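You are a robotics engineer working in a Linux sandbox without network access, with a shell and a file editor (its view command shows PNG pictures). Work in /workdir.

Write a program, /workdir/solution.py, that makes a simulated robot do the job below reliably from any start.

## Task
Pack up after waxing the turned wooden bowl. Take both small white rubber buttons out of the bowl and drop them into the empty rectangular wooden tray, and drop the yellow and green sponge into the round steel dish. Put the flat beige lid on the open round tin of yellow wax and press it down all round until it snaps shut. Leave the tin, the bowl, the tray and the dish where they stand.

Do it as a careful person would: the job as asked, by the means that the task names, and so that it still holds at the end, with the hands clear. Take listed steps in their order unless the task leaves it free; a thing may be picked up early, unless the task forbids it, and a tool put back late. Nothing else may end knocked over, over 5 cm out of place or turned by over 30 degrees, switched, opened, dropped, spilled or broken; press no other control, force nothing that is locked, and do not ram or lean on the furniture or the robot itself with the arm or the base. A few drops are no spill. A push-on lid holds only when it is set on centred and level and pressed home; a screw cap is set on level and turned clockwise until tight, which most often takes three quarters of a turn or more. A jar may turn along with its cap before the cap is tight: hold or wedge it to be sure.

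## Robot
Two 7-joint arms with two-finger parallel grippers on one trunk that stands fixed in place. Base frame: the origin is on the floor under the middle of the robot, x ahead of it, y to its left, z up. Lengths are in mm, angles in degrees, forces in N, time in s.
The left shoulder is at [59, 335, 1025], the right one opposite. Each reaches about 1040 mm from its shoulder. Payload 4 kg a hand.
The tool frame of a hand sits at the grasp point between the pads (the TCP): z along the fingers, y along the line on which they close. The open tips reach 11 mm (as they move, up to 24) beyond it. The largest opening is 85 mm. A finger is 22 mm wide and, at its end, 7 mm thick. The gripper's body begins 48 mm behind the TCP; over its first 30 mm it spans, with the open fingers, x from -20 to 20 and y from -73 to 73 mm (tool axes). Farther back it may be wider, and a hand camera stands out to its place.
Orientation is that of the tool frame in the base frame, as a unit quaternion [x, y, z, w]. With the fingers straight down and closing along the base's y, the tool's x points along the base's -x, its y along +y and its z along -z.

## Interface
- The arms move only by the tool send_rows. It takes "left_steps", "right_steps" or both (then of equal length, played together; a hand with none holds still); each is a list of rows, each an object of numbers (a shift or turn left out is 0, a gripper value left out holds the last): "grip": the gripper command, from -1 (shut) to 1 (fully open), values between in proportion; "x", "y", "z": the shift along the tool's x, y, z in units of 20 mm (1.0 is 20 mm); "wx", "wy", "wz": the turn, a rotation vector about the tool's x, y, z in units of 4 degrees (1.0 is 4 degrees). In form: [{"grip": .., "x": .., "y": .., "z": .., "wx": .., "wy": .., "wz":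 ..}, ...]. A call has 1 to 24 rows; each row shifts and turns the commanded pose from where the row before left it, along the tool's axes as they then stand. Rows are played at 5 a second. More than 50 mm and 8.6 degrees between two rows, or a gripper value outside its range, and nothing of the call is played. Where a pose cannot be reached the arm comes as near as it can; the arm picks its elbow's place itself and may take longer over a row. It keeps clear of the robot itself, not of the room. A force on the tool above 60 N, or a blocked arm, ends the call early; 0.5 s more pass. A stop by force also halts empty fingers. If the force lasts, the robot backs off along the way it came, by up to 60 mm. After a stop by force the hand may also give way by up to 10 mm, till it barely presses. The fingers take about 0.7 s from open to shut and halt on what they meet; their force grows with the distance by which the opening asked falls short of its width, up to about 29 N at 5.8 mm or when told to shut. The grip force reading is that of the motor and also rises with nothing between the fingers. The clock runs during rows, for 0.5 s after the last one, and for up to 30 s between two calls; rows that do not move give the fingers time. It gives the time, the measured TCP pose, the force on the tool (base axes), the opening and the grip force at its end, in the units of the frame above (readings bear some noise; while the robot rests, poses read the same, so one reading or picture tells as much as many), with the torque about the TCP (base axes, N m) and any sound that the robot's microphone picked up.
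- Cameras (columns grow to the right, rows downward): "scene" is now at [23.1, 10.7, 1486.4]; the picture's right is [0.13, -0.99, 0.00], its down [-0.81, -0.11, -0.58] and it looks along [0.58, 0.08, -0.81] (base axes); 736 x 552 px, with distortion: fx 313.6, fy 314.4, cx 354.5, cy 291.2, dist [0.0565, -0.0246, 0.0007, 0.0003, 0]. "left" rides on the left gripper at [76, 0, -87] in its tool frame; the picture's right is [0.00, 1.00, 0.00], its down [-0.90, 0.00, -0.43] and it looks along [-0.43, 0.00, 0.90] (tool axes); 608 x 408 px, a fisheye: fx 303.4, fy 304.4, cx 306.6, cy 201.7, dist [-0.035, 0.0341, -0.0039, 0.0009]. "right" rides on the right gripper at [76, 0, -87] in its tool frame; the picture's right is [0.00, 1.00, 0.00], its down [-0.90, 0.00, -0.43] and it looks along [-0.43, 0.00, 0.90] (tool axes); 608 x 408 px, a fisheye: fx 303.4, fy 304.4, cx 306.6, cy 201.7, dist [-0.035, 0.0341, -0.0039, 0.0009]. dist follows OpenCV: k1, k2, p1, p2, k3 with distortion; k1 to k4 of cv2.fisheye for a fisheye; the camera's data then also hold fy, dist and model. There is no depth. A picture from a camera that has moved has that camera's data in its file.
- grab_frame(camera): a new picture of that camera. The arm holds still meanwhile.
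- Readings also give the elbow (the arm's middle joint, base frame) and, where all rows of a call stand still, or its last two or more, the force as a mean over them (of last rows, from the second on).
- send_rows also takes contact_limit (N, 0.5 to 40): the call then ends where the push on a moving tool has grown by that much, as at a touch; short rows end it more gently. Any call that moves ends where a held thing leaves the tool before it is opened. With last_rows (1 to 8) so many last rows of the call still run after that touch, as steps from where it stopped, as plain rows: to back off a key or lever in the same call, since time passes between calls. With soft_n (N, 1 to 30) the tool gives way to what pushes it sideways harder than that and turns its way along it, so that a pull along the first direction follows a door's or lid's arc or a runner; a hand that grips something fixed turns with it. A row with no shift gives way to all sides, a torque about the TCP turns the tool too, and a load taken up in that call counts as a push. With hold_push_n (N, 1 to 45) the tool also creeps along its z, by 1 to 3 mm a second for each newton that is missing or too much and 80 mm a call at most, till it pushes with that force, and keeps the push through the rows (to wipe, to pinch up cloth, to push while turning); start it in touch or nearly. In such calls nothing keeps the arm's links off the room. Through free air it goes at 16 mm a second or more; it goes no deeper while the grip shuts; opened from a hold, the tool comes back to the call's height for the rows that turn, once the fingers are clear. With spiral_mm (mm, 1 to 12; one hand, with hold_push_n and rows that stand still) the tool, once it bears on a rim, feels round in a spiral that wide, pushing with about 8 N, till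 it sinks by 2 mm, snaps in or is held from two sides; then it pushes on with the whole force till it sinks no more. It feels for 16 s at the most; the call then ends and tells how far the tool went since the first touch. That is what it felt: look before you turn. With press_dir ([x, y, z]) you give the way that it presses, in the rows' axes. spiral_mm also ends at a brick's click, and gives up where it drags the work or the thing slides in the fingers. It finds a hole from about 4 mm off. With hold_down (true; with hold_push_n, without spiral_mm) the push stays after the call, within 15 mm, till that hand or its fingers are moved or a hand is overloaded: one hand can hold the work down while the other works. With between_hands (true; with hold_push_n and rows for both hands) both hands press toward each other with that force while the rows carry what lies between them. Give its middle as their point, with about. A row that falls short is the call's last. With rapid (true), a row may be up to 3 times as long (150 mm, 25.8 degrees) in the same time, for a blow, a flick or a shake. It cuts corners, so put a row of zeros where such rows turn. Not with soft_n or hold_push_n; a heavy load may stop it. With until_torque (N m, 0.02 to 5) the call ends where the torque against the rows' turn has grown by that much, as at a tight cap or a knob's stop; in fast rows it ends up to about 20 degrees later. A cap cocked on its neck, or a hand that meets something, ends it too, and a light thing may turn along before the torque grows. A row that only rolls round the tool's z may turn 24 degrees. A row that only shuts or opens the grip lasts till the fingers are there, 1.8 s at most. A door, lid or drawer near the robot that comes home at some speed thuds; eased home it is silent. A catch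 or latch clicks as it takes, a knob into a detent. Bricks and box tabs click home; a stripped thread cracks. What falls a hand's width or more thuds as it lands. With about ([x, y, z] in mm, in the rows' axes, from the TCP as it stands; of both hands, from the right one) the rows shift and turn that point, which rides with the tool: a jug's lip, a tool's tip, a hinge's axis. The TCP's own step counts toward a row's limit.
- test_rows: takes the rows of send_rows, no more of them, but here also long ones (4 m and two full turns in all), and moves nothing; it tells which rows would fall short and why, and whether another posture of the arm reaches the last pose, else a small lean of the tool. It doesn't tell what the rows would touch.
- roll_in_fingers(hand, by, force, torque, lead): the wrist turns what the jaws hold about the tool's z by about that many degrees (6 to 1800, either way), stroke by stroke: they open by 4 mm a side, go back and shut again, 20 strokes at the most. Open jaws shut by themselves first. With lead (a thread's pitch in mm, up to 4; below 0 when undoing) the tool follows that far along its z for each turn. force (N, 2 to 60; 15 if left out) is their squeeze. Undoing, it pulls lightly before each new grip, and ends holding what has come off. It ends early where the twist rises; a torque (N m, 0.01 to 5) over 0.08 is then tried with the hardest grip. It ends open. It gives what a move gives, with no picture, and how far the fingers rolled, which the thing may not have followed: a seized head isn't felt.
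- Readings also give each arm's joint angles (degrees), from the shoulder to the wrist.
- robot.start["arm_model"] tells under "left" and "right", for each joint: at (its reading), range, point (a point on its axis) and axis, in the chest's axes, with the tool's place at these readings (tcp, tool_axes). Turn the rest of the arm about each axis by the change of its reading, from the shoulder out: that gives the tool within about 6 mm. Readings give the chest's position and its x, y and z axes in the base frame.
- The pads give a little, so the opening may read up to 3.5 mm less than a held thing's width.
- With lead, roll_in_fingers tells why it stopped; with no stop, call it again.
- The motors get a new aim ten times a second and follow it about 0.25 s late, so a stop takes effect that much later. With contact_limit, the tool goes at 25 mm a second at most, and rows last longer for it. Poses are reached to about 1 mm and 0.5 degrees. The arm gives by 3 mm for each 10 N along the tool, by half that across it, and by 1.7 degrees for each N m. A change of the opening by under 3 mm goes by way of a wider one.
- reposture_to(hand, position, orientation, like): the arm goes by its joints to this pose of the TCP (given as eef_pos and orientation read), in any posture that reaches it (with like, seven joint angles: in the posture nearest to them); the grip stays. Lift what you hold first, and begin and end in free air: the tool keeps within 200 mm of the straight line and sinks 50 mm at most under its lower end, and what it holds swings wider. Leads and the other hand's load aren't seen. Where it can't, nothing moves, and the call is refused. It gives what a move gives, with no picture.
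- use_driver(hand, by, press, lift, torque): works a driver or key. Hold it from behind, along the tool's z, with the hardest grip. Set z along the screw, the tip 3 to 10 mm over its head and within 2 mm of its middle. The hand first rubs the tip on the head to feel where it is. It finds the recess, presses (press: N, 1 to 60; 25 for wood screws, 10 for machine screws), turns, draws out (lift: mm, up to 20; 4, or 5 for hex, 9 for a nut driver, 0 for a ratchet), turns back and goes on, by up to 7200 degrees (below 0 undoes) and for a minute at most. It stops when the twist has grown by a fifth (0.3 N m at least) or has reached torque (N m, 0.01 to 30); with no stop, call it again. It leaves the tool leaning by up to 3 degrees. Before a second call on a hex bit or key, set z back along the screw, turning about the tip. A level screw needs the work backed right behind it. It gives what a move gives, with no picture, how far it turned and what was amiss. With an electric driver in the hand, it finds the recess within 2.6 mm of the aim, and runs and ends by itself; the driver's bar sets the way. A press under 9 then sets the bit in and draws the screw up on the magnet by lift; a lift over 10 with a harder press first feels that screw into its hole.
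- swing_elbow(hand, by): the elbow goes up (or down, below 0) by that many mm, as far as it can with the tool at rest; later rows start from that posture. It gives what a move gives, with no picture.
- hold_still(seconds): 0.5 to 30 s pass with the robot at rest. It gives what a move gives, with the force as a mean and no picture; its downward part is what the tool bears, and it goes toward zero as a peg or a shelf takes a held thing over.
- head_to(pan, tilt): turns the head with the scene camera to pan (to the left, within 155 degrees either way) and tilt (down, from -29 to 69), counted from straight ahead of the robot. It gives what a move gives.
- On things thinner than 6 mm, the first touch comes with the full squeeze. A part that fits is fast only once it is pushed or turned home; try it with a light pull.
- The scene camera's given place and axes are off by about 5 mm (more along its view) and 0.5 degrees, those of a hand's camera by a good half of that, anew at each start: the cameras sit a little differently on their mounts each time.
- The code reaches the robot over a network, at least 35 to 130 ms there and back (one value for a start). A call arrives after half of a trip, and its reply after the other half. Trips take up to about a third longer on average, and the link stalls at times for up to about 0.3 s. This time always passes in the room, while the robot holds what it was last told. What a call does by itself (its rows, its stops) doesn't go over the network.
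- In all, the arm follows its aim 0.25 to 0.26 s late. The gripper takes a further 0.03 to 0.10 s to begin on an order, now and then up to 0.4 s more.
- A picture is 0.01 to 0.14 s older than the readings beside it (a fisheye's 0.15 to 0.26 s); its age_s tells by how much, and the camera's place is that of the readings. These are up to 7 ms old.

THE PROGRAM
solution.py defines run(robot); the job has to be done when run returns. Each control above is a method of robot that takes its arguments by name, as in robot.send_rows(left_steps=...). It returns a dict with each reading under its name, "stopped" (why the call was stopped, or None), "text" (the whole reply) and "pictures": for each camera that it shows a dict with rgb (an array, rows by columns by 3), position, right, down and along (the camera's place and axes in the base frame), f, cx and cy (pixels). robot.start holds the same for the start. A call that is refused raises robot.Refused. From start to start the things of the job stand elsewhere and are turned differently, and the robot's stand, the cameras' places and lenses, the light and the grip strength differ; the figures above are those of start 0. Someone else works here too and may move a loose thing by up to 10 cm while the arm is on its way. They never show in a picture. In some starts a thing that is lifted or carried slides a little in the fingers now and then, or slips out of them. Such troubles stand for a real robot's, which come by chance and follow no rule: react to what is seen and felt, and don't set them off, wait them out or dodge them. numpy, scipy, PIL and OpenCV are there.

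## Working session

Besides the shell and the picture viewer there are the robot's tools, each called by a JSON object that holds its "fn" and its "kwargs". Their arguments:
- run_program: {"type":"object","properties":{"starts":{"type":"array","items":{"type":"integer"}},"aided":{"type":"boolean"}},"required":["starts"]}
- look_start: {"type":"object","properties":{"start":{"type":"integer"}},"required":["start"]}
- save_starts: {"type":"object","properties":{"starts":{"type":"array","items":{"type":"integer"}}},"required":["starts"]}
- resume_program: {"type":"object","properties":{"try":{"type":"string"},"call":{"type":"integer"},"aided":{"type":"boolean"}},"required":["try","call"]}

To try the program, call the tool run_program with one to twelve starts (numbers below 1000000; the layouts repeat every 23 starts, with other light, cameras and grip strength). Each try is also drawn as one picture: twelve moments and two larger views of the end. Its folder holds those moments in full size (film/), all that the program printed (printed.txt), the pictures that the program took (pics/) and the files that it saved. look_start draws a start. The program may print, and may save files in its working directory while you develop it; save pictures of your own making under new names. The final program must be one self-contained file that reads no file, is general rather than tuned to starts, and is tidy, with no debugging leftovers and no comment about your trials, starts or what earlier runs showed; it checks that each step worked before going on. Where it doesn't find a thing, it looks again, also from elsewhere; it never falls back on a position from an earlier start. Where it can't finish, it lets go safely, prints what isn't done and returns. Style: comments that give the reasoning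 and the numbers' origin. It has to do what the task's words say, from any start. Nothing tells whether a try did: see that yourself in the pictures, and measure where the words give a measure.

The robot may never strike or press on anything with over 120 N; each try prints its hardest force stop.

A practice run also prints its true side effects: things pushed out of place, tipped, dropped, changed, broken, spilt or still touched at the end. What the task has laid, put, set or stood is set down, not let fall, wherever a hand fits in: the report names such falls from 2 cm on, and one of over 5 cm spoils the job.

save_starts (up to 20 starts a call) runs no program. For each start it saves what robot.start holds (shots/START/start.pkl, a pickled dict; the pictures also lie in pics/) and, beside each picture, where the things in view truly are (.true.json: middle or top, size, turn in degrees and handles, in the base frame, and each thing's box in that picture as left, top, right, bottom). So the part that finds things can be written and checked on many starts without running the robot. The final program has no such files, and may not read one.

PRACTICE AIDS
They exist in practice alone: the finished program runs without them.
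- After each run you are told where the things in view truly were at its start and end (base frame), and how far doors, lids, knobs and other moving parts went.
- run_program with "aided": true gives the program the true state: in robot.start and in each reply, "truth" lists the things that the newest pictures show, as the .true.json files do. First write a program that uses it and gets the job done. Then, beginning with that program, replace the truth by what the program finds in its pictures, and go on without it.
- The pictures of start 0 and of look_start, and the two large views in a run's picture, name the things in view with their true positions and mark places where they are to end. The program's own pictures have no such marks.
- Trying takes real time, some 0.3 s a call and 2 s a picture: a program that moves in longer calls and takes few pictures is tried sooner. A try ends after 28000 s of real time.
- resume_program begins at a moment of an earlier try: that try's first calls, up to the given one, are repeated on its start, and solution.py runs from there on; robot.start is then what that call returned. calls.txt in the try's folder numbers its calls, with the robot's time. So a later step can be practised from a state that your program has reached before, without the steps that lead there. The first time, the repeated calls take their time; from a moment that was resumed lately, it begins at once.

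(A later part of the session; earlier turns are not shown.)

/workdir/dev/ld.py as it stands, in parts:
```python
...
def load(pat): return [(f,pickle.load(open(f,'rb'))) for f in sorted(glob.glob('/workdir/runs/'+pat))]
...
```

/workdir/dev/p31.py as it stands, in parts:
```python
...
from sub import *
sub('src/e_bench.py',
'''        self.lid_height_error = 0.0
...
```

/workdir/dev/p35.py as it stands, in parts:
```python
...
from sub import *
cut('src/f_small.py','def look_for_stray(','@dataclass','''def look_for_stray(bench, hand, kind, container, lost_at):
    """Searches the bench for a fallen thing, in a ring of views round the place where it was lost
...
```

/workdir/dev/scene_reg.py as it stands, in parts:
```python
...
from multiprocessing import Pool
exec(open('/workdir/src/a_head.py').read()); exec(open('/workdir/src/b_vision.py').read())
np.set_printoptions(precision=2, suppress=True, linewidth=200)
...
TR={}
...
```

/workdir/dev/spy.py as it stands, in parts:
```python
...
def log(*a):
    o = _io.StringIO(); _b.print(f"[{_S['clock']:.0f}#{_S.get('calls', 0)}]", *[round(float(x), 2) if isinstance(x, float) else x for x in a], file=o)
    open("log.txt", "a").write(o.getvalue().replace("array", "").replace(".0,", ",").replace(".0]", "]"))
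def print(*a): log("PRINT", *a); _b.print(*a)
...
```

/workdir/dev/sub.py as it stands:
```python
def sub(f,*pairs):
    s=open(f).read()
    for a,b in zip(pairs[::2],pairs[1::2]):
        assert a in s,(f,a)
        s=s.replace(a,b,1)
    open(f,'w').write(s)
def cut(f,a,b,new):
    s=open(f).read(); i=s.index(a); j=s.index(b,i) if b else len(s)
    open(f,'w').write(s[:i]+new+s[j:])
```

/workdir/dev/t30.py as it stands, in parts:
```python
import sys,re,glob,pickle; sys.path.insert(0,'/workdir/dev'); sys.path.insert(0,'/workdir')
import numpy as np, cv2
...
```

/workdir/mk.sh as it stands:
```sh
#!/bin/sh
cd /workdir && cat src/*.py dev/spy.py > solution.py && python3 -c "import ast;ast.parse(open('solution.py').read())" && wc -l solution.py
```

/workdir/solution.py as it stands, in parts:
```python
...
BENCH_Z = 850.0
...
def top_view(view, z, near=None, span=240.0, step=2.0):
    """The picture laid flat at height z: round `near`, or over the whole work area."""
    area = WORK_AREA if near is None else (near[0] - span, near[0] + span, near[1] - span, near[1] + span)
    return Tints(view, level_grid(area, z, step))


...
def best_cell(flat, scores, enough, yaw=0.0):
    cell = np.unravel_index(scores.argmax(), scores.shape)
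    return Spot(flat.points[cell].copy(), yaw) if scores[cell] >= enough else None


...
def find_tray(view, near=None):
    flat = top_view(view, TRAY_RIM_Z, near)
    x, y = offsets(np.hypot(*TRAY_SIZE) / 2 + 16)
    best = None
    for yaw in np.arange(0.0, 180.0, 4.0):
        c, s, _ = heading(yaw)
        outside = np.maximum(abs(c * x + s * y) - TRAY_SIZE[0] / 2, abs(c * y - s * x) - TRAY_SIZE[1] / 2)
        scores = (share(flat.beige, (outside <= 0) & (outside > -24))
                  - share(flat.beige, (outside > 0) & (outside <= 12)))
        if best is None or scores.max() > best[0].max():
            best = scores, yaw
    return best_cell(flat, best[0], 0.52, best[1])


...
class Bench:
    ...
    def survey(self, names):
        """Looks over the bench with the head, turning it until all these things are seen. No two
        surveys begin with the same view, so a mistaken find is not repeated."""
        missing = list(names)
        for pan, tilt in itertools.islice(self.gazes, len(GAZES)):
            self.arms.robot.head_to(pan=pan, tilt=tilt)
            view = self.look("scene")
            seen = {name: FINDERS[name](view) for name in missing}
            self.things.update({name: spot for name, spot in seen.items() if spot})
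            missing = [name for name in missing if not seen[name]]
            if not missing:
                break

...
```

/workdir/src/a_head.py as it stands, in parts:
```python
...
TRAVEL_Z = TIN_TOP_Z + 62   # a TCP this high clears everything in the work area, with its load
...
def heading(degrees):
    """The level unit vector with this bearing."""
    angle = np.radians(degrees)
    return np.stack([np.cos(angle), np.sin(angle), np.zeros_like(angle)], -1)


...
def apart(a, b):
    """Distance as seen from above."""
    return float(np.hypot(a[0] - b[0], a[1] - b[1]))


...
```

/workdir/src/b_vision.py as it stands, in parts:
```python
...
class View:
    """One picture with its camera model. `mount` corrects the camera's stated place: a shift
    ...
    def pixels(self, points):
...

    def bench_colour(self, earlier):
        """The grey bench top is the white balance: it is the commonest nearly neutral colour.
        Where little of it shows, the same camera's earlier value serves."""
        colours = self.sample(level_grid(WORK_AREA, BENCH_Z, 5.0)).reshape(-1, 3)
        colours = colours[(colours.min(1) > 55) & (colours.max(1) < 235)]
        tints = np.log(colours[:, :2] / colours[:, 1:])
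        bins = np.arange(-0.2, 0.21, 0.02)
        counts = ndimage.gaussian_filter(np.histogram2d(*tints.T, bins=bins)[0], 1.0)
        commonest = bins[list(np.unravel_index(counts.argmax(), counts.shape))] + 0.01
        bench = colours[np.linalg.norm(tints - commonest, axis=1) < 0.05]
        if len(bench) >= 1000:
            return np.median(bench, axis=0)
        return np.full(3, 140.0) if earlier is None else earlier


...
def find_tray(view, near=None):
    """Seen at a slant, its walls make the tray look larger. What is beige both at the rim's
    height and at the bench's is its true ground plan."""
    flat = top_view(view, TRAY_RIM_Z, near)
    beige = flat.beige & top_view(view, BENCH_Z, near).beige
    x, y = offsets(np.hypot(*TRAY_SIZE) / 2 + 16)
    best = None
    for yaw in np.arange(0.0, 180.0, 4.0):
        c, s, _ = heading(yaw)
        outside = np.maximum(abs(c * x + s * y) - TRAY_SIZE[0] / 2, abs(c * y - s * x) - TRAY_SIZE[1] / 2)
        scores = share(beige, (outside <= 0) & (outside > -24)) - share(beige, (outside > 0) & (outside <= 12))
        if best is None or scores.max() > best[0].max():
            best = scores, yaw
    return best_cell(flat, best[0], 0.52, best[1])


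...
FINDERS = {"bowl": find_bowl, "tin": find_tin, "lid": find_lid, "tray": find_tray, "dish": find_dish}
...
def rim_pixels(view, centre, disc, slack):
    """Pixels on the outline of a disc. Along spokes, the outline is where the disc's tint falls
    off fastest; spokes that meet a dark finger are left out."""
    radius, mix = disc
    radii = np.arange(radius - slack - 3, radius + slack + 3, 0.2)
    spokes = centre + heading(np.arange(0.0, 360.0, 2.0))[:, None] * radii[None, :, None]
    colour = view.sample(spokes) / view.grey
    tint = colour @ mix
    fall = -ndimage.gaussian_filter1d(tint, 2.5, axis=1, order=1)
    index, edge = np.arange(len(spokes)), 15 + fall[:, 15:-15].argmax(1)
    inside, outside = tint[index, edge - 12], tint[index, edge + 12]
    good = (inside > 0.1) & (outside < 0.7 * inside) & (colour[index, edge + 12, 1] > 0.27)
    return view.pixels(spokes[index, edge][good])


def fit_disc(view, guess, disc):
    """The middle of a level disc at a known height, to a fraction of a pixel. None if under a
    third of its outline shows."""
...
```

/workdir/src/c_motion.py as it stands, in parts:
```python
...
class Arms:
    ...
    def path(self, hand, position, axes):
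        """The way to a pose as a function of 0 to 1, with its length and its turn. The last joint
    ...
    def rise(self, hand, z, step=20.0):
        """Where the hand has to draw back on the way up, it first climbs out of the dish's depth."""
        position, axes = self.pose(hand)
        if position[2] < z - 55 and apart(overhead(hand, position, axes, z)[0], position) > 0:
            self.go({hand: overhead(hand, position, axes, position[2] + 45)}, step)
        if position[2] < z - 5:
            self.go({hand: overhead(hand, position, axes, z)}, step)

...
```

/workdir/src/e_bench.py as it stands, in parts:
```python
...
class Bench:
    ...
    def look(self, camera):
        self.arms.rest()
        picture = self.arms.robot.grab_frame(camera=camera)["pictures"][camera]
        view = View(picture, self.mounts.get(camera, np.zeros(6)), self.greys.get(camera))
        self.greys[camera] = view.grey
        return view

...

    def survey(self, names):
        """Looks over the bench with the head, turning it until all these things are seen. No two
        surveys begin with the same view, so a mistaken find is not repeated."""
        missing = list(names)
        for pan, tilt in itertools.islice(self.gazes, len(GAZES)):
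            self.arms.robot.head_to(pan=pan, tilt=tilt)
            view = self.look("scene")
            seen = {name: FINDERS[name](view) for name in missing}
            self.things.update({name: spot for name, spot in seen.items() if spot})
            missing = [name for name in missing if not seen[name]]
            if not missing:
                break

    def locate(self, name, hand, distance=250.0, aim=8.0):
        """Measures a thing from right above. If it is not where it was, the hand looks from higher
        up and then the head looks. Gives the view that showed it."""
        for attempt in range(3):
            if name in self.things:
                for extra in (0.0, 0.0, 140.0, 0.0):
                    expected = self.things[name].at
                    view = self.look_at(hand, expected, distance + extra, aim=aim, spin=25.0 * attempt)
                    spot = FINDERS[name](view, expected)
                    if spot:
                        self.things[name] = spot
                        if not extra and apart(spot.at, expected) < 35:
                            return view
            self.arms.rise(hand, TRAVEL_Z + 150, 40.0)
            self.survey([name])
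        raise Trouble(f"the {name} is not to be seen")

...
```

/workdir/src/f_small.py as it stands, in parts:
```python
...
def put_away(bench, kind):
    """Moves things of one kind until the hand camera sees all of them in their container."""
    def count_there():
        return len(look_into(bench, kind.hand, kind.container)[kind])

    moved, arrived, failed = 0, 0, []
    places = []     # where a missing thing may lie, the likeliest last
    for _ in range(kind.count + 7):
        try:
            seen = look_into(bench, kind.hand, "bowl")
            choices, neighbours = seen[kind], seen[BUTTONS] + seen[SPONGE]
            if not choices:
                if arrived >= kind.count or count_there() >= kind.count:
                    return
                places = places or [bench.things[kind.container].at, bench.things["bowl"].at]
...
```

```bash
cd /workdir && python3 - <<'EOF'
import sys; sys.path.insert(0,'/workdir/dev')
from sub import sub,cut
sub('src/b_vision.py','''    def bench_colour(self, earlier):''','''    def blot_out(self, point):
        """Blackens a patch round a point, large enough to spoil the match of any of the things."""
        outline = self.pixels(point + 80.0 * heading(np.arange(0.0, 360.0, 30.0)))
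        cv2.fillPoly(self.rgb, [outline.astype(np.int32)], (0, 0, 0))

    def bench_colour(self, earlier):''')
sub('src/e_bench.py','''    def survey(self, names):
        """Looks over the bench with the head, turning it until all these things are seen. No two
        surveys begin with the same view, so a mistaken find is not repeated."""''','''    def survey(self, names, ruled_out=()):
        """Looks over the bench with the head, turning it until all these things are seen. No two
        surveys begin with the same view, and places that a hand has `ruled_out` are passed over."""''',
'''            view = self.look("scene")
''','''            view = self.look("scene")
            for point in ruled_out:
                view.blot_out(point)
''',
'''        for attempt in range(3):
            if name in self.things:
''','''        ruled_out = []
        for attempt in range(4):
            if name in self.things:
''',
'''                            return view
            self.arms.rise(hand, TRAVEL_Z + 150, 40.0)
            self.survey([name])
''','''                            return view
                ruled_out.append(self.things[name].at)
            self.arms.rise(hand, TRAVEL_Z + 150, 40.0)
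            self.survey([name], ruled_out)
''')
sub('src/f_small.py','''    moved, arrived, failed = 0, 0, []
''','''    bench.locate(kind.container, kind.hand)     # any search for it is best done with an empty hand
    moved, arrived, failed = 0, 0, []
''')
EOF
cat > dev/hand_reg.py <<'EOF'
import sys; KIND=sys.argv[1]; sys.argv=sys.argv[:1]
__name__='x'; exec(open('/workdir/dev/scene_reg.py').read())
def two(a):
    f,st=a; j=json.load(open(f[:-3]+'json')); j['rgb']=np.array(Image.open(f).convert('RGB')); v=View(j); c=TR[st%23][KIND]
    s=tray_all(v,c+[10,-10,0]) if KIND=='tray' else FINDERS[KIND](v,c+[10,-10,0])
    return f,apart(s.at,c) if s else 999,last['s'].max()
def tray_all(view,near):
    rec=[]; global share
    sh=share
    def spy(v,shape): r=sh(v,shape); rec.append(r); return r
    share=spy
    try: s=find_tray(view,near)
    finally: share=sh
    last['s']=np.max([a-b for a,b in zip(rec[::2],rec[1::2])],0); return s
jobs=[]
for r in sorted(glob.glob('/workdir/runs/*_start*')):
    if int(r.split('/')[-1][:3])<27: continue
    st=int(r.split('start')[-1]); n=0
    if KIND not in TR[st%23]: continue
    for f in sorted(glob.glob(r+'/pics/???_left.png')+glob.glob(r+'/pics/???_right.png')):
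        if '/000_' in f: continue
        j=json.load(open(f[:-3]+'json')); d=TR[st%23][KIND]-j['position']; L=np.linalg.norm(d)
        if d@j['along']/L>np.cos(np.radians(17)) and 170<L<300 and abs(np.degrees(np.arccos(d@j['along']/L))-11)<6 and n<4: jobs.append((f,st)); n+=1
R=Pool(2).map(two,jobs); a=np.array([r[1:] for r in R])
print(KIND,len(a),'err 50/95/max',np.percentile(a[:,0],[50,95,100]),'score min/5/50',np.percentile(a[:,1],[0,5,50]))
for r in sorted(R,key=lambda r:r[2])[:4]: print('  ',r[0][14:],round(r[1]),round(r[2],2))
EOF
for k in tray dish bowl; do python3 dev/hand_reg.py $k; done
```

```text
Traceback (most recent call last):
  File "/workdir/dev/hand_reg.py", line 24, in <module>
    R=Pool(2).map(two,jobs); a=np.array([r[1:] for r in R])
_pickle.PicklingError: Can't pickle <function two at 0x7f63ca893740>: import of module 'x' failed
Traceback (most recent call last):
  File "/workdir/dev/hand_reg.py", line 24, in <module>
    R=Pool(2).map(two,jobs); a=np.array([r[1:] for r in R])
_pickle.PicklingError: Can't pickle <function two at 0x7f333b893740>: import of module 'x' failed
Traceback (most recent call last):
  File "/workdir/dev/hand_reg.py", line 24, in <module>
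    R=Pool(2).map(two,jobs); a=np.array([r[1:] for r in R])
_pickle.PicklingError: Can't pickle <function two at 0x7f754c693740>: import of module 'x' failed
```

```bash
cd /workdir && sed -i "s/^__name__='x'; exec(open('\/workdir\/dev\/scene_reg.py').read())/exec(open('\/workdir\/dev\/scene_reg.py').read().split('KINDS=sys')[0])/" dev/hand_reg.py && for k in tray dish bowl; do python3 dev/hand_reg.py $k 2>&1 | tail -5; done
```

```text
tray 392 err 50/95/max [ 4.    7.21 14.56] score min/5/50 [0.65 0.7  0.81]
   039_start110/pics/093_left.png 4 0.65
   030_start21/pics/099_left.png 4 0.66
   029_start43/pics/067_left.png 3 0.66
   045_start133/pics/095_left.png 3 0.67
dish 290 err 50/95/max [ 2.83  7.21 12.65] score min/5/50 [0.56 0.59 0.74]
   029_start44/pics/148_right.png 2 0.56
   035_start34/pics/669_right.png 6 0.56
   040_start130/pics/151_right.png 3 0.56
   036_start38/pics/254_right.png 6 0.56
bowl 340 err 50/95/max [2.83 6.   7.21] score min/5/50 [0.65 0.69 0.82]
   039_start116/pics/079_left.png 4 0.65
   039_start117/pics/038_left.png 6 0.66
   039_start117/pics/078_left.png 6 0.66
   039_start116/pics/038_left.png 4 0.66
```

```bash
cd /workdir && ./mk.sh && python3 - <<'EOF'
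s=open('solution.py').read()
a="    beige = flat.beige & top_view(view, BENCH_Z, near).beige\n"
assert a in s
s=s.replace(a,"    beige = flat.beige if near is None else flat.beige & top_view(view, BENCH_Z, near).beige\n")
s=s.replace('''            missing = [name for name in missing if not seen[name]]''','''            log("SURVEY", {k: v and v.at for k, v in seen.items()}, ruled_out)
            missing = [name for name in missing if not seen[name]]''')
s=s.replace("return best_cell(flat, best[0], 0.52, best[1])","return best_cell(flat, best[0], 0.52 if near is not None else 0.48, best[1])")
open('solution.py','w').write(s)
EOF
```

```text
1470 solution.py
```

{"fn": "run_program", "kwargs": {"starts": [152], "aided": true}}

```text
start 152: the program ran to its end; ended at 399 s after 275 calls; force stops 0; side effects: none; picture: runs/048_start152/film.png
truly, at the start (base frame, mm): tin of beeswax polish middle [702.0, -111.0, 927.0], turned -176.0 degrees; rubber gripping button middle [778.0, 180.0, 874.0], turned -90.0 degrees; button tray middle [584.0, 462.0, 863.0], turned 78.0 degrees; rubber gripping button middle [822.0, 180.0, 874.0], turned -90.0 degrees; waxing sponge middle [800.0, 132.0, 870.0]; steel parts dish middle [887.0, -175.0, 873.0], turned -2.0 degrees; wax tin lid middle [630.0, -290.0, 855.0], turned -90.0 degrees; cherry bowl blank middle [680.0, -100.0, 882.0], turned -90.0 degrees
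truly, at the end (base frame, mm): tin of beeswax polish middle [676.0, -93.0, 927.0], turned -175.0 degrees; rubber gripping button middle [578.0, 438.0, 872.0], turned -7.0 degrees; button tray middle [584.0, 462.0, 863.0], turned 78.0 degrees; rubber gripping button middle [595.0, 478.0, 864.0], turned 18.0 degrees; waxing sponge middle [883.0, -175.0, 867.0]; steel parts dish middle [887.0, -175.0, 873.0], turned -2.0 degrees; drilled plywood strip middle [650.0, -550.0, 858.0], turned -90.0 degrees
truly, parts that move: tool drawer slides from 0 (shut) to 330 (open) mm: 0 at the start, 0 to 0 on the way, 0 at the end; third plywood jaw slides from 0 (shut) to 18 (open) mm: 0 at the start, 0 to 0 on the way, 0 at the end; fourth plywood jaw slides from 0 (shut) to 18 (open) mm: -0 at the start, -0 to -0 on the way, -0 at the end; press ram slides from 0 (shut) to 29 (open) mm: 0 at the start, 0 to 0 on the way, 0 at the end; drill table slides from 0 (shut) to 32 (open) mm: 0 at the start, 0 to 0 on the way, 0 at the end; drill spindle turns from 0 (shut) to 360 (open) degrees: 0 at the start, 0 to 0 on the way, 0 at the end; fixings drawer slides from 0 (shut) to 330 (open) mm: 0 at the start, 0 to 0 on the way, 0 at the end; drill stop button slides from 0 (shut) to 3 (open) mm: -0 at the start, -0 to -0 on the way, -0 at the end
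```

```bash
cd /workdir && grep -E "SURVEY|PRINT|STOP|NOTE|inspect|MOVED|mount" runs/048*/log.txt | cut -c1-220
```

```text
[16#5] SURVEY {'bowl': ([812., 156., 913.]), 'tin': ([ 712., -108.,  939.]), 'lid': ([ 634., -286.,  860.]), 'tray': ([840., 630., 876.]), 'dish': ([ 898., -174.,  895.])} ()
[36#16] MOVED tin of beeswax polish [ 702. -111.  927.] -> [679. -91. 927.] since 30.3 hands [106, 662]
[66#40] mount left [-1.7 -1.4 -3.7  0.2  0.1  0.6] [678.6 -91.1 939. ] 0.17 [([679, -91, 927], 0)]
[86#57] SURVEY {'tray': ([590., 472., 876.])} [([840., 630., 876.])]
[215#145] mount right [ 0.8 -0.8  0.  -0.2  0.3  0.3] [680.2 -90.9 939. ] 0.14 [([679, -91, 927], 0)]
[340#239] inspect [678.3 -91.  942. ] (([678.1, -90.3, 942.4]), ([-0.2, -0.5])) [([677, -91, 927], 0), ([677, -91, 937], 0)]
[344#241] NOTE 241 heard: snap
[394#273] inspect [678.3 -93.  942. ] (([677.3, -92.1, 941.2]), ([-0.4, -0.6])) [([676, -93, 927], 0), ([676, -93, 936], 0)]
```

```bash
cd /workdir && python3 mkfinal.py && cp solution.py bak/final_candidate3.py && md5sum solution.py && wc -l solution.py && python3 -c "import ast;ast.parse(open('solution.py').read())" && ls runs | tail -5
```

```text
unused def run
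1411 lines
b53230cd974d1e9b5e8ca4c2a7262593  solution.py
1410 solution.py
047_start151
047_start152
047_start153
047_start154
048_start152
```

```bash
cd /workdir && sed -n 1,520p solution.py
```

```text
"""Pack up after waxing the bowl: buttons to the tray, sponge to the dish, lid on the tin.

The head camera finds the things roughly; the hand cameras measure each one again just before it
is used, as things may be moved meanwhile. The lid is wider than a gripper opens, so it is carried
between both hands. Lengths are in mm, angles in degrees, forces in N, all in the base frame.
"""
import itertools
import re
from dataclasses import dataclass
from typing import Callable

import cv2
import numpy as np
from scipy import ndimage
from scipy.optimize import least_squares
from scipy.spatial.transform import Rotation

# ---- The robot (from its description and its arm model) ----
HANDS = ("left", "right")
SHOULDER = {"left": np.array([59.0, 335.0, 1025.0]), "right": np.array([59.0, -335.0, 1025.0])}
WRIST_TO_TCP = 310.0
WRIST_REACH = 716.0      # upper arm 421 + forearm 314, less what keeps the elbow bent by 25 degrees
CAMERA_AT = np.array([76.0, 0.0, -87.0])
CAMERA_PITCH = 25.5      # a hand camera looks this far inward of the tool's z
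FINGER_HALF_WIDTH, FINGER_END = 11.0, 7.0
FULL_OPENING = 85.0

# ---- The bench and the things on it (measured sizes; heights are above the floor) ----
BENCH_Z = 850.0
WORK_AREA = (400.0, 1020.0, -620.0, 760.0)   # x and y limits of what the two arms can reach
BOWL_RADIUS, BOWL_RIM_Z = 101.0, BENCH_Z + 63
BOWL_INSIDE = ([45, 60, 70, 77, 85, 93], BENCH_Z + np.array([7, 12, 18, 24, 39, 63]))   # radii, heights
DISH_RADIUS, DISH_RIM_Z = 75.0, BENCH_Z + 45
DISH_INSIDE = ([45, 57, 67, 71], BENCH_Z + np.array([4, 6, 35, 45]))
TRAY_SIZE, TRAY_WALL, TRAY_RIM_Z, TRAY_FLOOR_Z = (170.0, 110.0), 8.0, BENCH_Z + 26, BENCH_Z + 5
BLANK_RADIUS, BLANK_TOP_Z = 80.0, BENCH_Z + 65   # the wooden block under the tin
TIN_TOP_Z = BLANK_TOP_Z + 23
WAX_RADIUS, WAX_Z = 43.6, TIN_TOP_Z + 1
LID_RADIUS, LID_HEIGHT = 47.0, 10.0
LID_ON_Z = TIN_TOP_Z + 4     # the lid's top once its skirt has slipped over the tin's neck
BUTTON_WIDTH = 19.0
STANDING_BUTTON, LYING_BUTTON = (19.0, 19.0, 34.0), (34.0, 19.0, 19.0)      # length, width, height
SPONGE_SIZE = (54.0, 40.0, 26.0)
TRAVEL_Z = TIN_TOP_Z + 62   # a TCP this high clears everything in the work area, with its load
SWING_Z = TRAVEL_Z + 50     # a move by the joints may sink by 50 mm

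UP = np.array([0.0, 0.0, 1.0])


class Trouble(Exception):
    """A step cannot be completed."""


# ================================ Geometry ================================

def heading(degrees):
    """The level unit vector with this bearing."""
    angle = np.radians(degrees)
    return np.stack([np.cos(angle), np.sin(angle), np.zeros_like(angle)], -1)


def bearing(vector):
    return float(np.degrees(np.arctan2(vector[1], vector[0])))


def wrap(degrees, period=360.0):
    return (degrees + period / 2) % period - period / 2


def turn(rotation_vector):
    return Rotation.from_rotvec(rotation_vector, degrees=True).as_matrix()


def at_height(point, z):
    return np.array([point[0], point[1], z])


def apart(a, b):
    """Distance as seen from above."""
    return float(np.hypot(a[0] - b[0], a[1] - b[1]))


def attitude(spin, lean=(0.0, 0.0, 0.0)):
    """Tool axes: fingers down, camera toward the bearing `spin`, then the tips swung out along
    the level vector `lean`, whose length is the angle."""
    upright = np.column_stack([heading(spin), heading(spin - 90), -UP])
    return turn(np.cross(lean, UP)) @ upright


def spin_and_lean(axes):
    lean = np.degrees(np.arccos(np.clip(-axes[2, 2], -1, 1))) * heading(bearing(axes[:, 2]))
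    return bearing(turn(np.cross(UP, lean)) @ axes[:, 0]), lean


def tip_reach(opening):
    """How far the fingertips stand beyond the TCP; measured by touching the bench."""
    return float(np.interp(opening, [0, 20, 30, 50, 70, 85], [23.8, 23.9, 23.4, 20.8, 16.2, 10.8]))


def reach_to_spare(hand, position, axes):
    return WRIST_REACH - np.linalg.norm(position - WRIST_TO_TCP * axes[..., 2] - SHOULDER[hand], axis=-1)


# ================================ Seeing ================================

@dataclass
class Spot:
    """Where a thing was seen: the middle of its top and the bearing of its long side. The small
    things also get their length, width and height as they lie."""
    at: np.ndarray
    yaw: float = 0.0
    size: tuple = ()


class View:
    """One picture with its camera model. `mount` corrects the camera's stated place: a shift
    and a turn, both in the camera's own axes."""

    def __init__(self, picture, mount=np.zeros(6), grey=None):
        self.picture = picture
        self.rgb = np.asarray(picture["rgb"], np.float32)
        self.correct(mount)
        self.grey = self.bench_colour(grey)

    def correct(self, mount):
        stated = np.column_stack([self.picture[k] for k in ("right", "down", "along")])
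        self.eye = np.asarray(self.picture["position"], float) + stated @ mount[:3]
        self.axes = stated @ turn(mount[3:])

    def pixels(self, points):
        p, k = self.picture, self.picture["dist"]
        x, y, z = np.moveaxis((np.asarray(points, float) - self.eye) @ self.axes, -1, 0)
        if p["model"] == "fisheye":
            r = np.hypot(x, y) + 1e-9
            angle = np.minimum(np.arctan2(r, z), 1.4)
            scale = angle * np.polyval([k[3], k[2], k[1], k[0], 1], angle ** 2) / r
            u, v = x * scale, y * scale
        else:
            x, y = x / np.maximum(z, 1.0), y / np.maximum(z, 1.0)
            r2 = np.minimum(x * x + y * y, 2.5)     # the polynomial folds back outside the picture
            scale = np.polyval([k[4], k[1], k[0], 1], r2)
            u = x * scale + 2 * k[2] * x * y + k[3] * (r2 + 2 * x * x)
            v = y * scale + k[2] * (r2 + 2 * y * y) + 2 * k[3] * x * y
        return np.stack([p["cx"] + p["f"] * u, p["cy"] + p["fy"] * v], -1)

    def on_level(self, pixels, z):
        """The points at height z that these pixels show."""
        p = self.picture
        matrix = np.array([[p["f"], 0, p["cx"]], [0, p["fy"], p["cy"]], [0, 0, 1.0]])
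        undo = cv2.fisheye.undistortPoints if p["model"] == "fisheye" else cv2.undistortPoints
        flat = undo(np.asarray(pixels, float).reshape(-1, 1, 2), matrix, np.asarray(p["dist"], float))
        rays = np.column_stack([flat[:, 0], np.ones(len(flat))]) @ self.axes.T
        return self.eye + rays * ((z - self.eye[2]) / rays[:, 2])[:, None]

    def sample(self, points):
        """The colours seen toward a 2D array of points; black outside the picture."""
        uv = self.pixels(points).astype(np.float32)
        return cv2.remap(self.rgb, uv[..., 0], uv[..., 1], cv2.INTER_LINEAR)

    def blot_out(self, point):
        """Blackens a patch round a point, large enough to spoil the match of any of the things."""
        outline = self.pixels(point + 80.0 * heading(np.arange(0.0, 360.0, 30.0)))
        cv2.fillPoly(self.rgb, [outline.astype(np.int32)], (0, 0, 0))

    def bench_colour(self, earlier):
        """The grey bench top is the white balance: it is the commonest nearly neutral colour.
        Where little of it shows, the same camera's earlier value serves."""
        colours = self.sample(level_grid(WORK_AREA, BENCH_Z, 5.0)).reshape(-1, 3)
        colours = colours[(colours.min(1) > 55) & (colours.max(1) < 235)]
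        tints = np.log(colours[:, :2] / colours[:, 1:])
        bins = np.arange(-0.2, 0.21, 0.02)
        counts = ndimage.gaussian_filter(np.histogram2d(*tints.T, bins=bins)[0], 1.0)
        commonest = bins[list(np.unravel_index(counts.argmax(), counts.shape))] + 0.01
        bench = colours[np.linalg.norm(tints - commonest, axis=1) < 0.05]
        if len(bench) >= 1000:
            return np.median(bench, axis=0)
        return np.full(3, 140.0) if earlier is None else earlier


def level_grid(area, z, step):
    x, y = np.meshgrid(np.arange(area[0], area[1], step), np.arange(area[2], area[3], step), indexing="ij")
    return np.stack([x, y, np.full_like(x, z)], -1)


class Tints:
    """Materials at some points of a view, told apart by log colour ratios against the bench.
    Measured (red/green, green/blue): cherry wood 0.35, 0.42; wax 0.17, 0.7; lid and tray 0.09,
    0.32; scouring side of the sponge -0.5, 0.38; steel and white rubber about 0, 0.1. The black
    fingers have a log brightness under -1."""

    def __init__(self, view, points):
        self.points = points
        colour = view.sample(points)
        r, g, b = np.moveaxis(np.log((colour + 1) / view.grey), -1, 0)
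        r = np.where(colour[..., 0] > 247, np.maximum(r, g + 0.05), r)      # red is the first to be clipped
        self.red, self.yellow, self.light = red, yellow, light = r - g, g - b, g
        self.lit = light > -1.0
        self.wood = self.lit & (red > 0.22) & (yellow > 0.22) & (yellow < red + 0.3)
        # A lamp's sheen makes the wax and the lid both brighter and paler.
        glare = colour[..., 1] > 240
        palest = np.where(glare, 0.24, np.interp(light, [0.05, 0.3], [0.45, 0.24]))
        self.wax = (light > -0.35) & (red > -0.02) & (red < 0.28) & (yellow > palest)
        palest = np.where(glare, 0.11, 0.19)
        self.beige = (light > -0.7) & (red > -0.02) & (red < 0.19) & (yellow > palest) & (yellow < 0.5)
        self.green = (light > -1.4) & (red < -0.25) & (yellow > 0.15)
        self.foam = self.lit & (red > -0.05) & (red < 0.32) & (yellow > red + 0.45)
        self.neutral = self.lit & (red > -0.15) & (red < 0.15) & (yellow > -0.15) & (yellow < 0.24)


def top_view(view, z, near=None, span=240.0, step=2.0):
    """The picture laid flat at height z: round `near`, or over the whole work area."""
    area = WORK_AREA if near is None else (near[0] - span, near[0] + span, near[1] - span, near[1] + span)
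    return Tints(view, level_grid(area, z, step))


def offsets(radius, step=2.0):
    line = np.arange(-np.ceil(radius / step), np.ceil(radius / step) + 1) * step
    return np.meshgrid(line, line, indexing="ij")


def weigh(values, weights):
    """At every cell, the sum of `values` by the `weights` laid there."""
    return cv2.filter2D(values.astype(np.float32), -1, weights.astype(np.float32), borderType=cv2.BORDER_CONSTANT)


def share(values, shape):
    return weigh(values, shape / shape.sum())


def best_cell(flat, scores, enough, yaw=0.0):
    cell = np.unravel_index(scores.argmax(), scores.shape)
    return Spot(flat.points[cell].copy(), yaw) if scores[cell] >= enough else None


def round_patch(material, inner, radius, unwanted=None):
    """Scores a ring of the material, from `inner` to `radius`, with nothing unwanted (by default,
    more of the same) just outside."""
    r = np.hypot(*offsets(radius + 14))
    return (share(material, (r >= inner) & (r <= radius))
            - share(material if unwanted is None else unwanted, (r > radius) & (r <= radius + 14)))


def find_bowl(view, near=None):
    flat = top_view(view, BOWL_RIM_Z, near)
    return best_cell(flat, round_patch(flat.wood, 0.8 * BOWL_RADIUS, BOWL_RADIUS), 0.55)


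def find_tin(view, near=None):
    """A disc of wax with the wood of its block showing round it."""
    flat = top_view(view, WAX_Z, near)
    r = np.hypot(*offsets(WAX_RADIUS + 24))
    on_wood = share(flat.wood, (r > WAX_RADIUS + 4) & (r < WAX_RADIUS + 24)) > 0.2
    return best_cell(flat, round_patch(flat.wax, 0, WAX_RADIUS) * on_wood, 0.65)


def find_blank(view, near):
    flat = top_view(view, BLANK_TOP_Z, near, 150.0)
    return best_cell(flat, round_patch(flat.wood | flat.wax, 0.7 * BLANK_RADIUS, BLANK_RADIUS), 0.55)


def find_lid(view, near=None, on_tin=False):
    """The lid shines, so its tint runs from the tray's to the wax's. Until it is on the tin, a
    disc with wood round it is the wax."""
    flat = top_view(view, LID_ON_Z if on_tin else BENCH_Z + LID_HEIGHT, near)
    brass = flat.beige | flat.wax
    unwanted = brass if on_tin else brass | flat.wood
    return best_cell(flat, round_patch(brass, 0.6 * LID_RADIUS, LID_RADIUS, unwanted), 0.65)


def find_tray(view, near=None):
    """Seen at a slant, its walls make the tray look larger. What is beige both at the rim's
    height and at the bench's is its true ground plan."""
    flat = top_view(view, TRAY_RIM_Z, near)
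    beige = flat.beige & top_view(view, BENCH_Z, near).beige
    x, y = offsets(np.hypot(*TRAY_SIZE) / 2 + 16)
    best = None
    for yaw in np.arange(0.0, 180.0, 4.0):
        c, s, _ = heading(yaw)
        outside = np.maximum(abs(c * x + s * y) - TRAY_SIZE[0] / 2, abs(c * y - s * x) - TRAY_SIZE[1] / 2)
        scores = share(beige, (outside <= 0) & (outside > -24)) - share(beige, (outside > 0) & (outside <= 12))
        if best is None or scores.max() > best[0].max():
            best = scores, yaw
    return best_cell(flat, best[0], 0.52, best[1])


def find_dish(view, near=None):
    """Steel has the bench's colour, so the dish is known by its outline: edges that run along a
    circle of its size, with a colourless wall inside them that is darker than the bench."""
    flat = top_view(view, DISH_RIM_Z, near)
    gx, gy = (ndimage.gaussian_filter(flat.light, 0.8, order=order) for order in ((1, 0), (0, 1)))
    strength = gx ** 2 + gy ** 2 + 0.015 ** 2       # weaker slopes than this are grain
    x, y = offsets(DISH_RADIUS + 2)
    r = np.hypot(x, y) + 1e-6
    rim = abs(r - DISH_RADIUS) <= 2.0
    outline = sum(weigh(g / strength, rim * n / r ** 2 / rim.sum())
                  for g, n in ((gx * gx - gy * gy, x * x - y * y), (2 * gx * gy, 2 * x * y)))
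    wall = share(flat.neutral & (flat.light < -0.12), (r > DISH_RADIUS - 16) & (r < DISH_RADIUS - 3))
    return best_cell(flat, outline * (wall > 0.4), 0.5)


FINDERS = {"bowl": find_bowl, "tin": find_tin, "lid": find_lid, "tray": find_tray, "dish": find_dish}


# A level disc is given by its visible radius and the mix of red, green and blue that sets it off
# best: the wax from the tin's white rim, the lid from both the bench and the wood.
WAX_DISC, LID_DISC = (WAX_RADIUS, (0.0, 1.0, -1.0)), (45.75, (-1.0, 2.0, -1.0))


def rim_pixels(view, centre, disc, slack):
    """Pixels on the outline of a disc. Along spokes, the outline is where the disc's tint falls
    off fastest; spokes that meet a dark finger are left out."""
    radius, mix = disc
    radii = np.arange(radius - slack - 3, radius + slack + 3, 0.2)
    spokes = centre + heading(np.arange(0.0, 360.0, 2.0))[:, None] * radii[None, :, None]
    colour = view.sample(spokes) / view.grey
    tint = colour @ mix
    fall = -ndimage.gaussian_filter1d(tint, 2.5, axis=1, order=1)
    index, edge = np.arange(len(spokes)), 15 + fall[:, 15:-15].argmax(1)
    inside, outside = tint[index, edge - 12], tint[index, edge + 12]
    good = (inside > 0.1) & (outside < 0.7 * inside) & (colour[index, edge + 12, 1] > 0.27)
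    return view.pixels(spokes[index, edge][good])


def fit_disc(view, guess, disc):
    """The middle of a level disc at a known height, to a fraction of a pixel. None if under a
    third of its outline shows."""
    centre = np.array(guess, float)
    for slack in (7.0, 3.0):
        pixels = rim_pixels(view, centre, disc, slack)
        if len(pixels) < 60:
            return None
        points = view.on_level(pixels, centre[2])[:, :2]
        fit = least_squares(lambda x: np.linalg.norm(points - x[:2], axis=1) - x[2], [*centre[:2], disc[0]],
                            loss="cauchy", f_scale=0.3)
        centre = at_height(fit.x, centre[2])
    return centre if np.median(abs(fit.fun)) < 0.6 and abs(fit.x[2] - disc[0]) < 3.0 else None


def fit_lid(view, guess):
    """From close by, the lid's outline gives its height and its slant too. Returns the middle of
    its top and a level vector that points uphill, whose length is the slope; or None."""
    pose = np.array([*guess, 0.0, 0.0])
    for slack, levelling in ((8.0, 30.0), (5.0, 3.0), (4.0, 0.0)):     # the slant is let go by stages
        pixels = rim_pixels(view, pose[:3], LID_DISC, slack)
        if len(pixels) < 60:
            return None
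        rays = view.on_level(pixels, pose[2]) - view.eye

        def misfit(x):
            normal = UP - at_height(x[3:], 0.0)
            points = view.eye + rays * ((x[:3] - view.eye) @ normal / (rays @ normal))[:, None]
            return np.r_[np.linalg.norm(points - x[:3], axis=1) - LID_DISC[0], levelling * x[3:]]

        fit = least_squares(misfit, pose, loss="soft_l1" if levelling else "cauchy", f_scale=0.2,
                            x_scale=[1, 1, 1, 0.02, 0.02])
        pose = fit.x
    return (pose[:3], at_height(pose[3:], 0.0)) if np.median(abs(fit.fun)) < 0.4 else None


def fit_mount(views, centres):
    """A hand camera's true mounting from several views of the wax disc: only the right one makes
    all outlines meet in one circle. Its stated error (3 mm, 0.3 degrees) is a weak prior.
    Gives the mounting and how far the outlines still disagree."""
    outlines = [rim_pixels(view, centre, WAX_DISC, 3.0) for view, centre in zip(views, centres)]

    def misfit(x):
        errors = []
        for view, pixels in zip(views, outlines):
            view.correct(x[:6])
            errors.append(np.linalg.norm(view.on_level(pixels, WAX_Z)[:, :2] - x[6:8], axis=1) - x[8])
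        return np.concatenate(errors + [x[:3] / 6, x[3:6] / 0.6])

    fit = least_squares(misfit, np.r_[np.zeros(6), np.mean(centres, axis=0)[:2], WAX_RADIUS],
                        loss="soft_l1", f_scale=0.5)
    return fit.x[:6], at_height(fit.x[6:8], WAX_Z), float(np.sqrt(np.mean(fit.fun[:-6] ** 2)))


def morph(image, operation, radius):
    disc = np.hypot(*offsets(radius, 1.0)) <= radius
    return cv2.morphologyEx(image.astype(np.float32), operation, disc.astype(np.uint8))


def patches(mask, least, most):
    """The connected parts of a mask with an area between two bounds, each with a ring round it."""
    labels, _ = ndimage.label(mask)
    for label, area in enumerate(np.bincount(labels.ravel())):
        if label and least <= area <= most:
            away = ndimage.distance_transform_edt(labels != label)
            yield away == 0, (away > 3) & (away < 9)


def oblong(points):
    """Middle, length, width and bearing of the smallest rectangle round some level points."""
    middle, (a, b), angle = cv2.minAreaRect(points[:, :2].astype(np.float32))
    return at_height(middle, points[0, 2]), max(a, b), min(a, b), angle if a >= b else angle + 90


def find_sponge(view, near, floor_z, span=110.0):
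    """The sponge shows green from above, unless it has tumbled and shows its yellow foam."""
    flat = top_view(view, floor_z + SPONGE_SIZE[2], near, span, 1.0)
    for mask in (flat.green, flat.green | flat.foam):
        for patch, _ in patches(ndimage.binary_opening(mask, iterations=2), 800, 3400):
            middle, length, width, yaw = oblong(flat.points[patch])
            size = min(((SPONGE_SIZE[a], SPONGE_SIZE[b], SPONGE_SIZE[3 - a - b]) for a, b in ((0, 1), (0, 2), (1, 2))),
                       key=lambda s: np.hypot(s[0] - length, s[1] - width))
            if np.hypot(size[0] - length, size[1] - width) < 12:
                return [Spot(view.on_level(view.pixels(middle), floor_z + size[2])[0], yaw, size)]
    return []


def button_spot(view, toward, floor_z, yaw, size):
    """What shows of a lying button is centred half way up it; of a standing one, nearer its top."""
    middle = view.on_level(view.pixels(toward), floor_z + size[2] * (0.5 if size == LYING_BUTTON else 0.7))[0]
    return Spot(at_height(middle, floor_z + size[2]), yaw, size)


def find_buttons(view, near, floor_z, span=110.0):
    """On wood a button is a spot less yellow than everything round it. From above, a standing one
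    is round; a lying one shows 27 mm of rubber and head. A spot too large for one is two that touch."""
    flat = top_view(view, floor_z + BUTTON_WIDTH / 2, near, span, 1.0)
    pale = flat.lit & (abs(flat.red) < 0.2) & (flat.yellow > -0.2) & (flat.yellow < 0.3)
    mask = pale & (morph(flat.yellow, cv2.MORPH_BLACKHAT, 22) > 0.15)
    found = []
    for patch, ring in patches(morph(morph(mask, cv2.MORPH_CLOSE, 3), cv2.MORPH_OPEN, 4), 170, 1100):
        if np.mean(flat.yellow[ring] > np.median(flat.yellow[patch]) + 0.12) < 0.75:
            continue
        whole = flat.points[patch]
        along = (whole - whole.mean(0)) @ heading(oblong(whole)[3])
        for points in ([whole] if len(whole) < 620 else [whole[along < 0], whole[along >= 0]]):
            spread, directions = np.linalg.eigh(np.cov(points[:, :2].T))
            width, length = 3.75 * np.sqrt(spread)      # between a disc's 4 and a rectangle's 3.46
            if not (11 < width < 25 and length < 40):
                continue
            size = LYING_BUTTON if length > 1.27 * width else STANDING_BUTTON
            found.append(button_spot(view, points.mean(0), floor_z, bearing(directions[:, 1]), size))
    return found


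def button_patterns():
    """How a button shows from above, as (bearing, size, brightness, window). Lying, it is 14 mm of
    bright rubber, a dark gap and 8 mm of steel head; standing, it is a bright disc."""
    x, y = offsets(28, 1.0)
    for yaw in np.arange(0.0, 360.0, 15.0):
        c, s, _ = heading(yaw)
        along, across = c * x + s * y + 2, abs(c * y - s * x)
        brightness = (1.0 * ((abs(along) < 7) & (across < 9)) + 0.8 * ((abs(along - 15) < 4) & (across < 7.5))
                      - 0.3 * ((abs(along - 9) < 2) & (across > 3) & (across < 9)))
        yield yaw, LYING_BUTTON, brightness, (along > -12) & (along < 23) & (across < 14)
    yield 0.0, STANDING_BUTTON, 1.0 * (np.hypot(x, y) < 10), np.hypot(x, y) < 17


def find_fallen_buttons(view, near, floor_z, span):
    """On the grey bench a button is known by its pattern, with which it correlates by 0.6 to 0.85."""
    flat = top_view(view, floor_z + BUTTON_WIDTH / 2, near, span, 1.0)
    light = np.clip(flat.light, -0.8, 0.6)
    patterns, scores = list(button_patterns()), []
    for _, _, brightness, window in patterns:
        weights = window * (brightness - brightness[window].mean()) / brightness[window].std() / window.sum()
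        spread = np.sqrt(share(light ** 2, window) - share(light, window) ** 2 + 0.06 ** 2)     # 0.06 is grain
        scores.append(weigh(light, weights) / spread)
    r = np.hypot(*offsets(18, 1.0))
    pale = flat.lit & (abs(flat.red - 0.03) < 0.12) & (abs(flat.yellow - 0.1) < 0.18)
    clear_of_fingers = share(~flat.lit, r < 18) < 0.15
    best = np.max(scores, axis=0) * (share(pale, r < 6) > 0.9) * clear_of_fingers
    found = []
    for i, j in np.argwhere((best > 0.5) & (best == ndimage.maximum_filter(best, 31))):
        yaw, size = patterns[np.argmax([score[i, j] for score in scores])][:2]
        found.append(button_spot(view, flat.points[i, j], floor_z, yaw, size))
    return found


# ================================ Moving ================================

def row_between(position, axes, next_position, next_axes):
    """The row that takes a tool from one pose to the next, in units of 20 mm and 4 degrees."""
    shift = axes.T @ (next_position - position) / 20.0
    twist = Rotation.from_matrix(axes.T @ next_axes).as_rotvec(degrees=True) / 4.0
    return dict(zip(("x", "y", "z", "wx", "wy", "wz"), map(float, [*shift, *twist])))


def look_pose(hand, target, distance, spin=0.0, lean=12.0, aim=8.0):
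    """A pose whose camera has the target `aim` degrees above the picture's middle, clear of the
    fingers, or with aim=None straight below it. The hand leans out as far as its reach needs."""
    front = bearing(target - SHOULDER[hand])
    for tilt in np.arange(lean, 66.0, 3.0):
        axes = attitude(front + spin, tilt * heading(front))
        sight = -UP if aim is None else axes @ turn([0, aim - CAMERA_PITCH, 0]) @ UP
        position = target - distance * sight - axes @ CAMERA_AT
        if reach_to_spare(hand, position, axes) > 0:
            break
    return position, axes


def overhead(hand, position, axes, z):
    """The pose at height z over this one, drawn back toward the shoulder where the arm is too
    short for it. On the way it may stretch 10 mm further than it would for a grasp."""
    point = at_height(position, z)
    while reach_to_spare(hand, point, axes) < -10:
        point -= 2.0 * heading(bearing(point - SHOULDER[hand]))
    return point, axes


class Arms:
    """Straight moves of one hand or both, each starting from the pose last read."""

    def __init__(self, robot):
        self.robot = robot
        self.now = robot.start
        self.heard = set()
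        self.parked = set()
        self.travel_z = TRAVEL_Z

    def note(self, reply):
        self.now = reply
        for line in reply["text"].splitlines():
            if line.startswith("heard"):
                self.heard.update(re.findall(r"\w+", line))

    def pose(self, hand):
        return (np.array(self.now[hand + "_eef_pos"], float),
```

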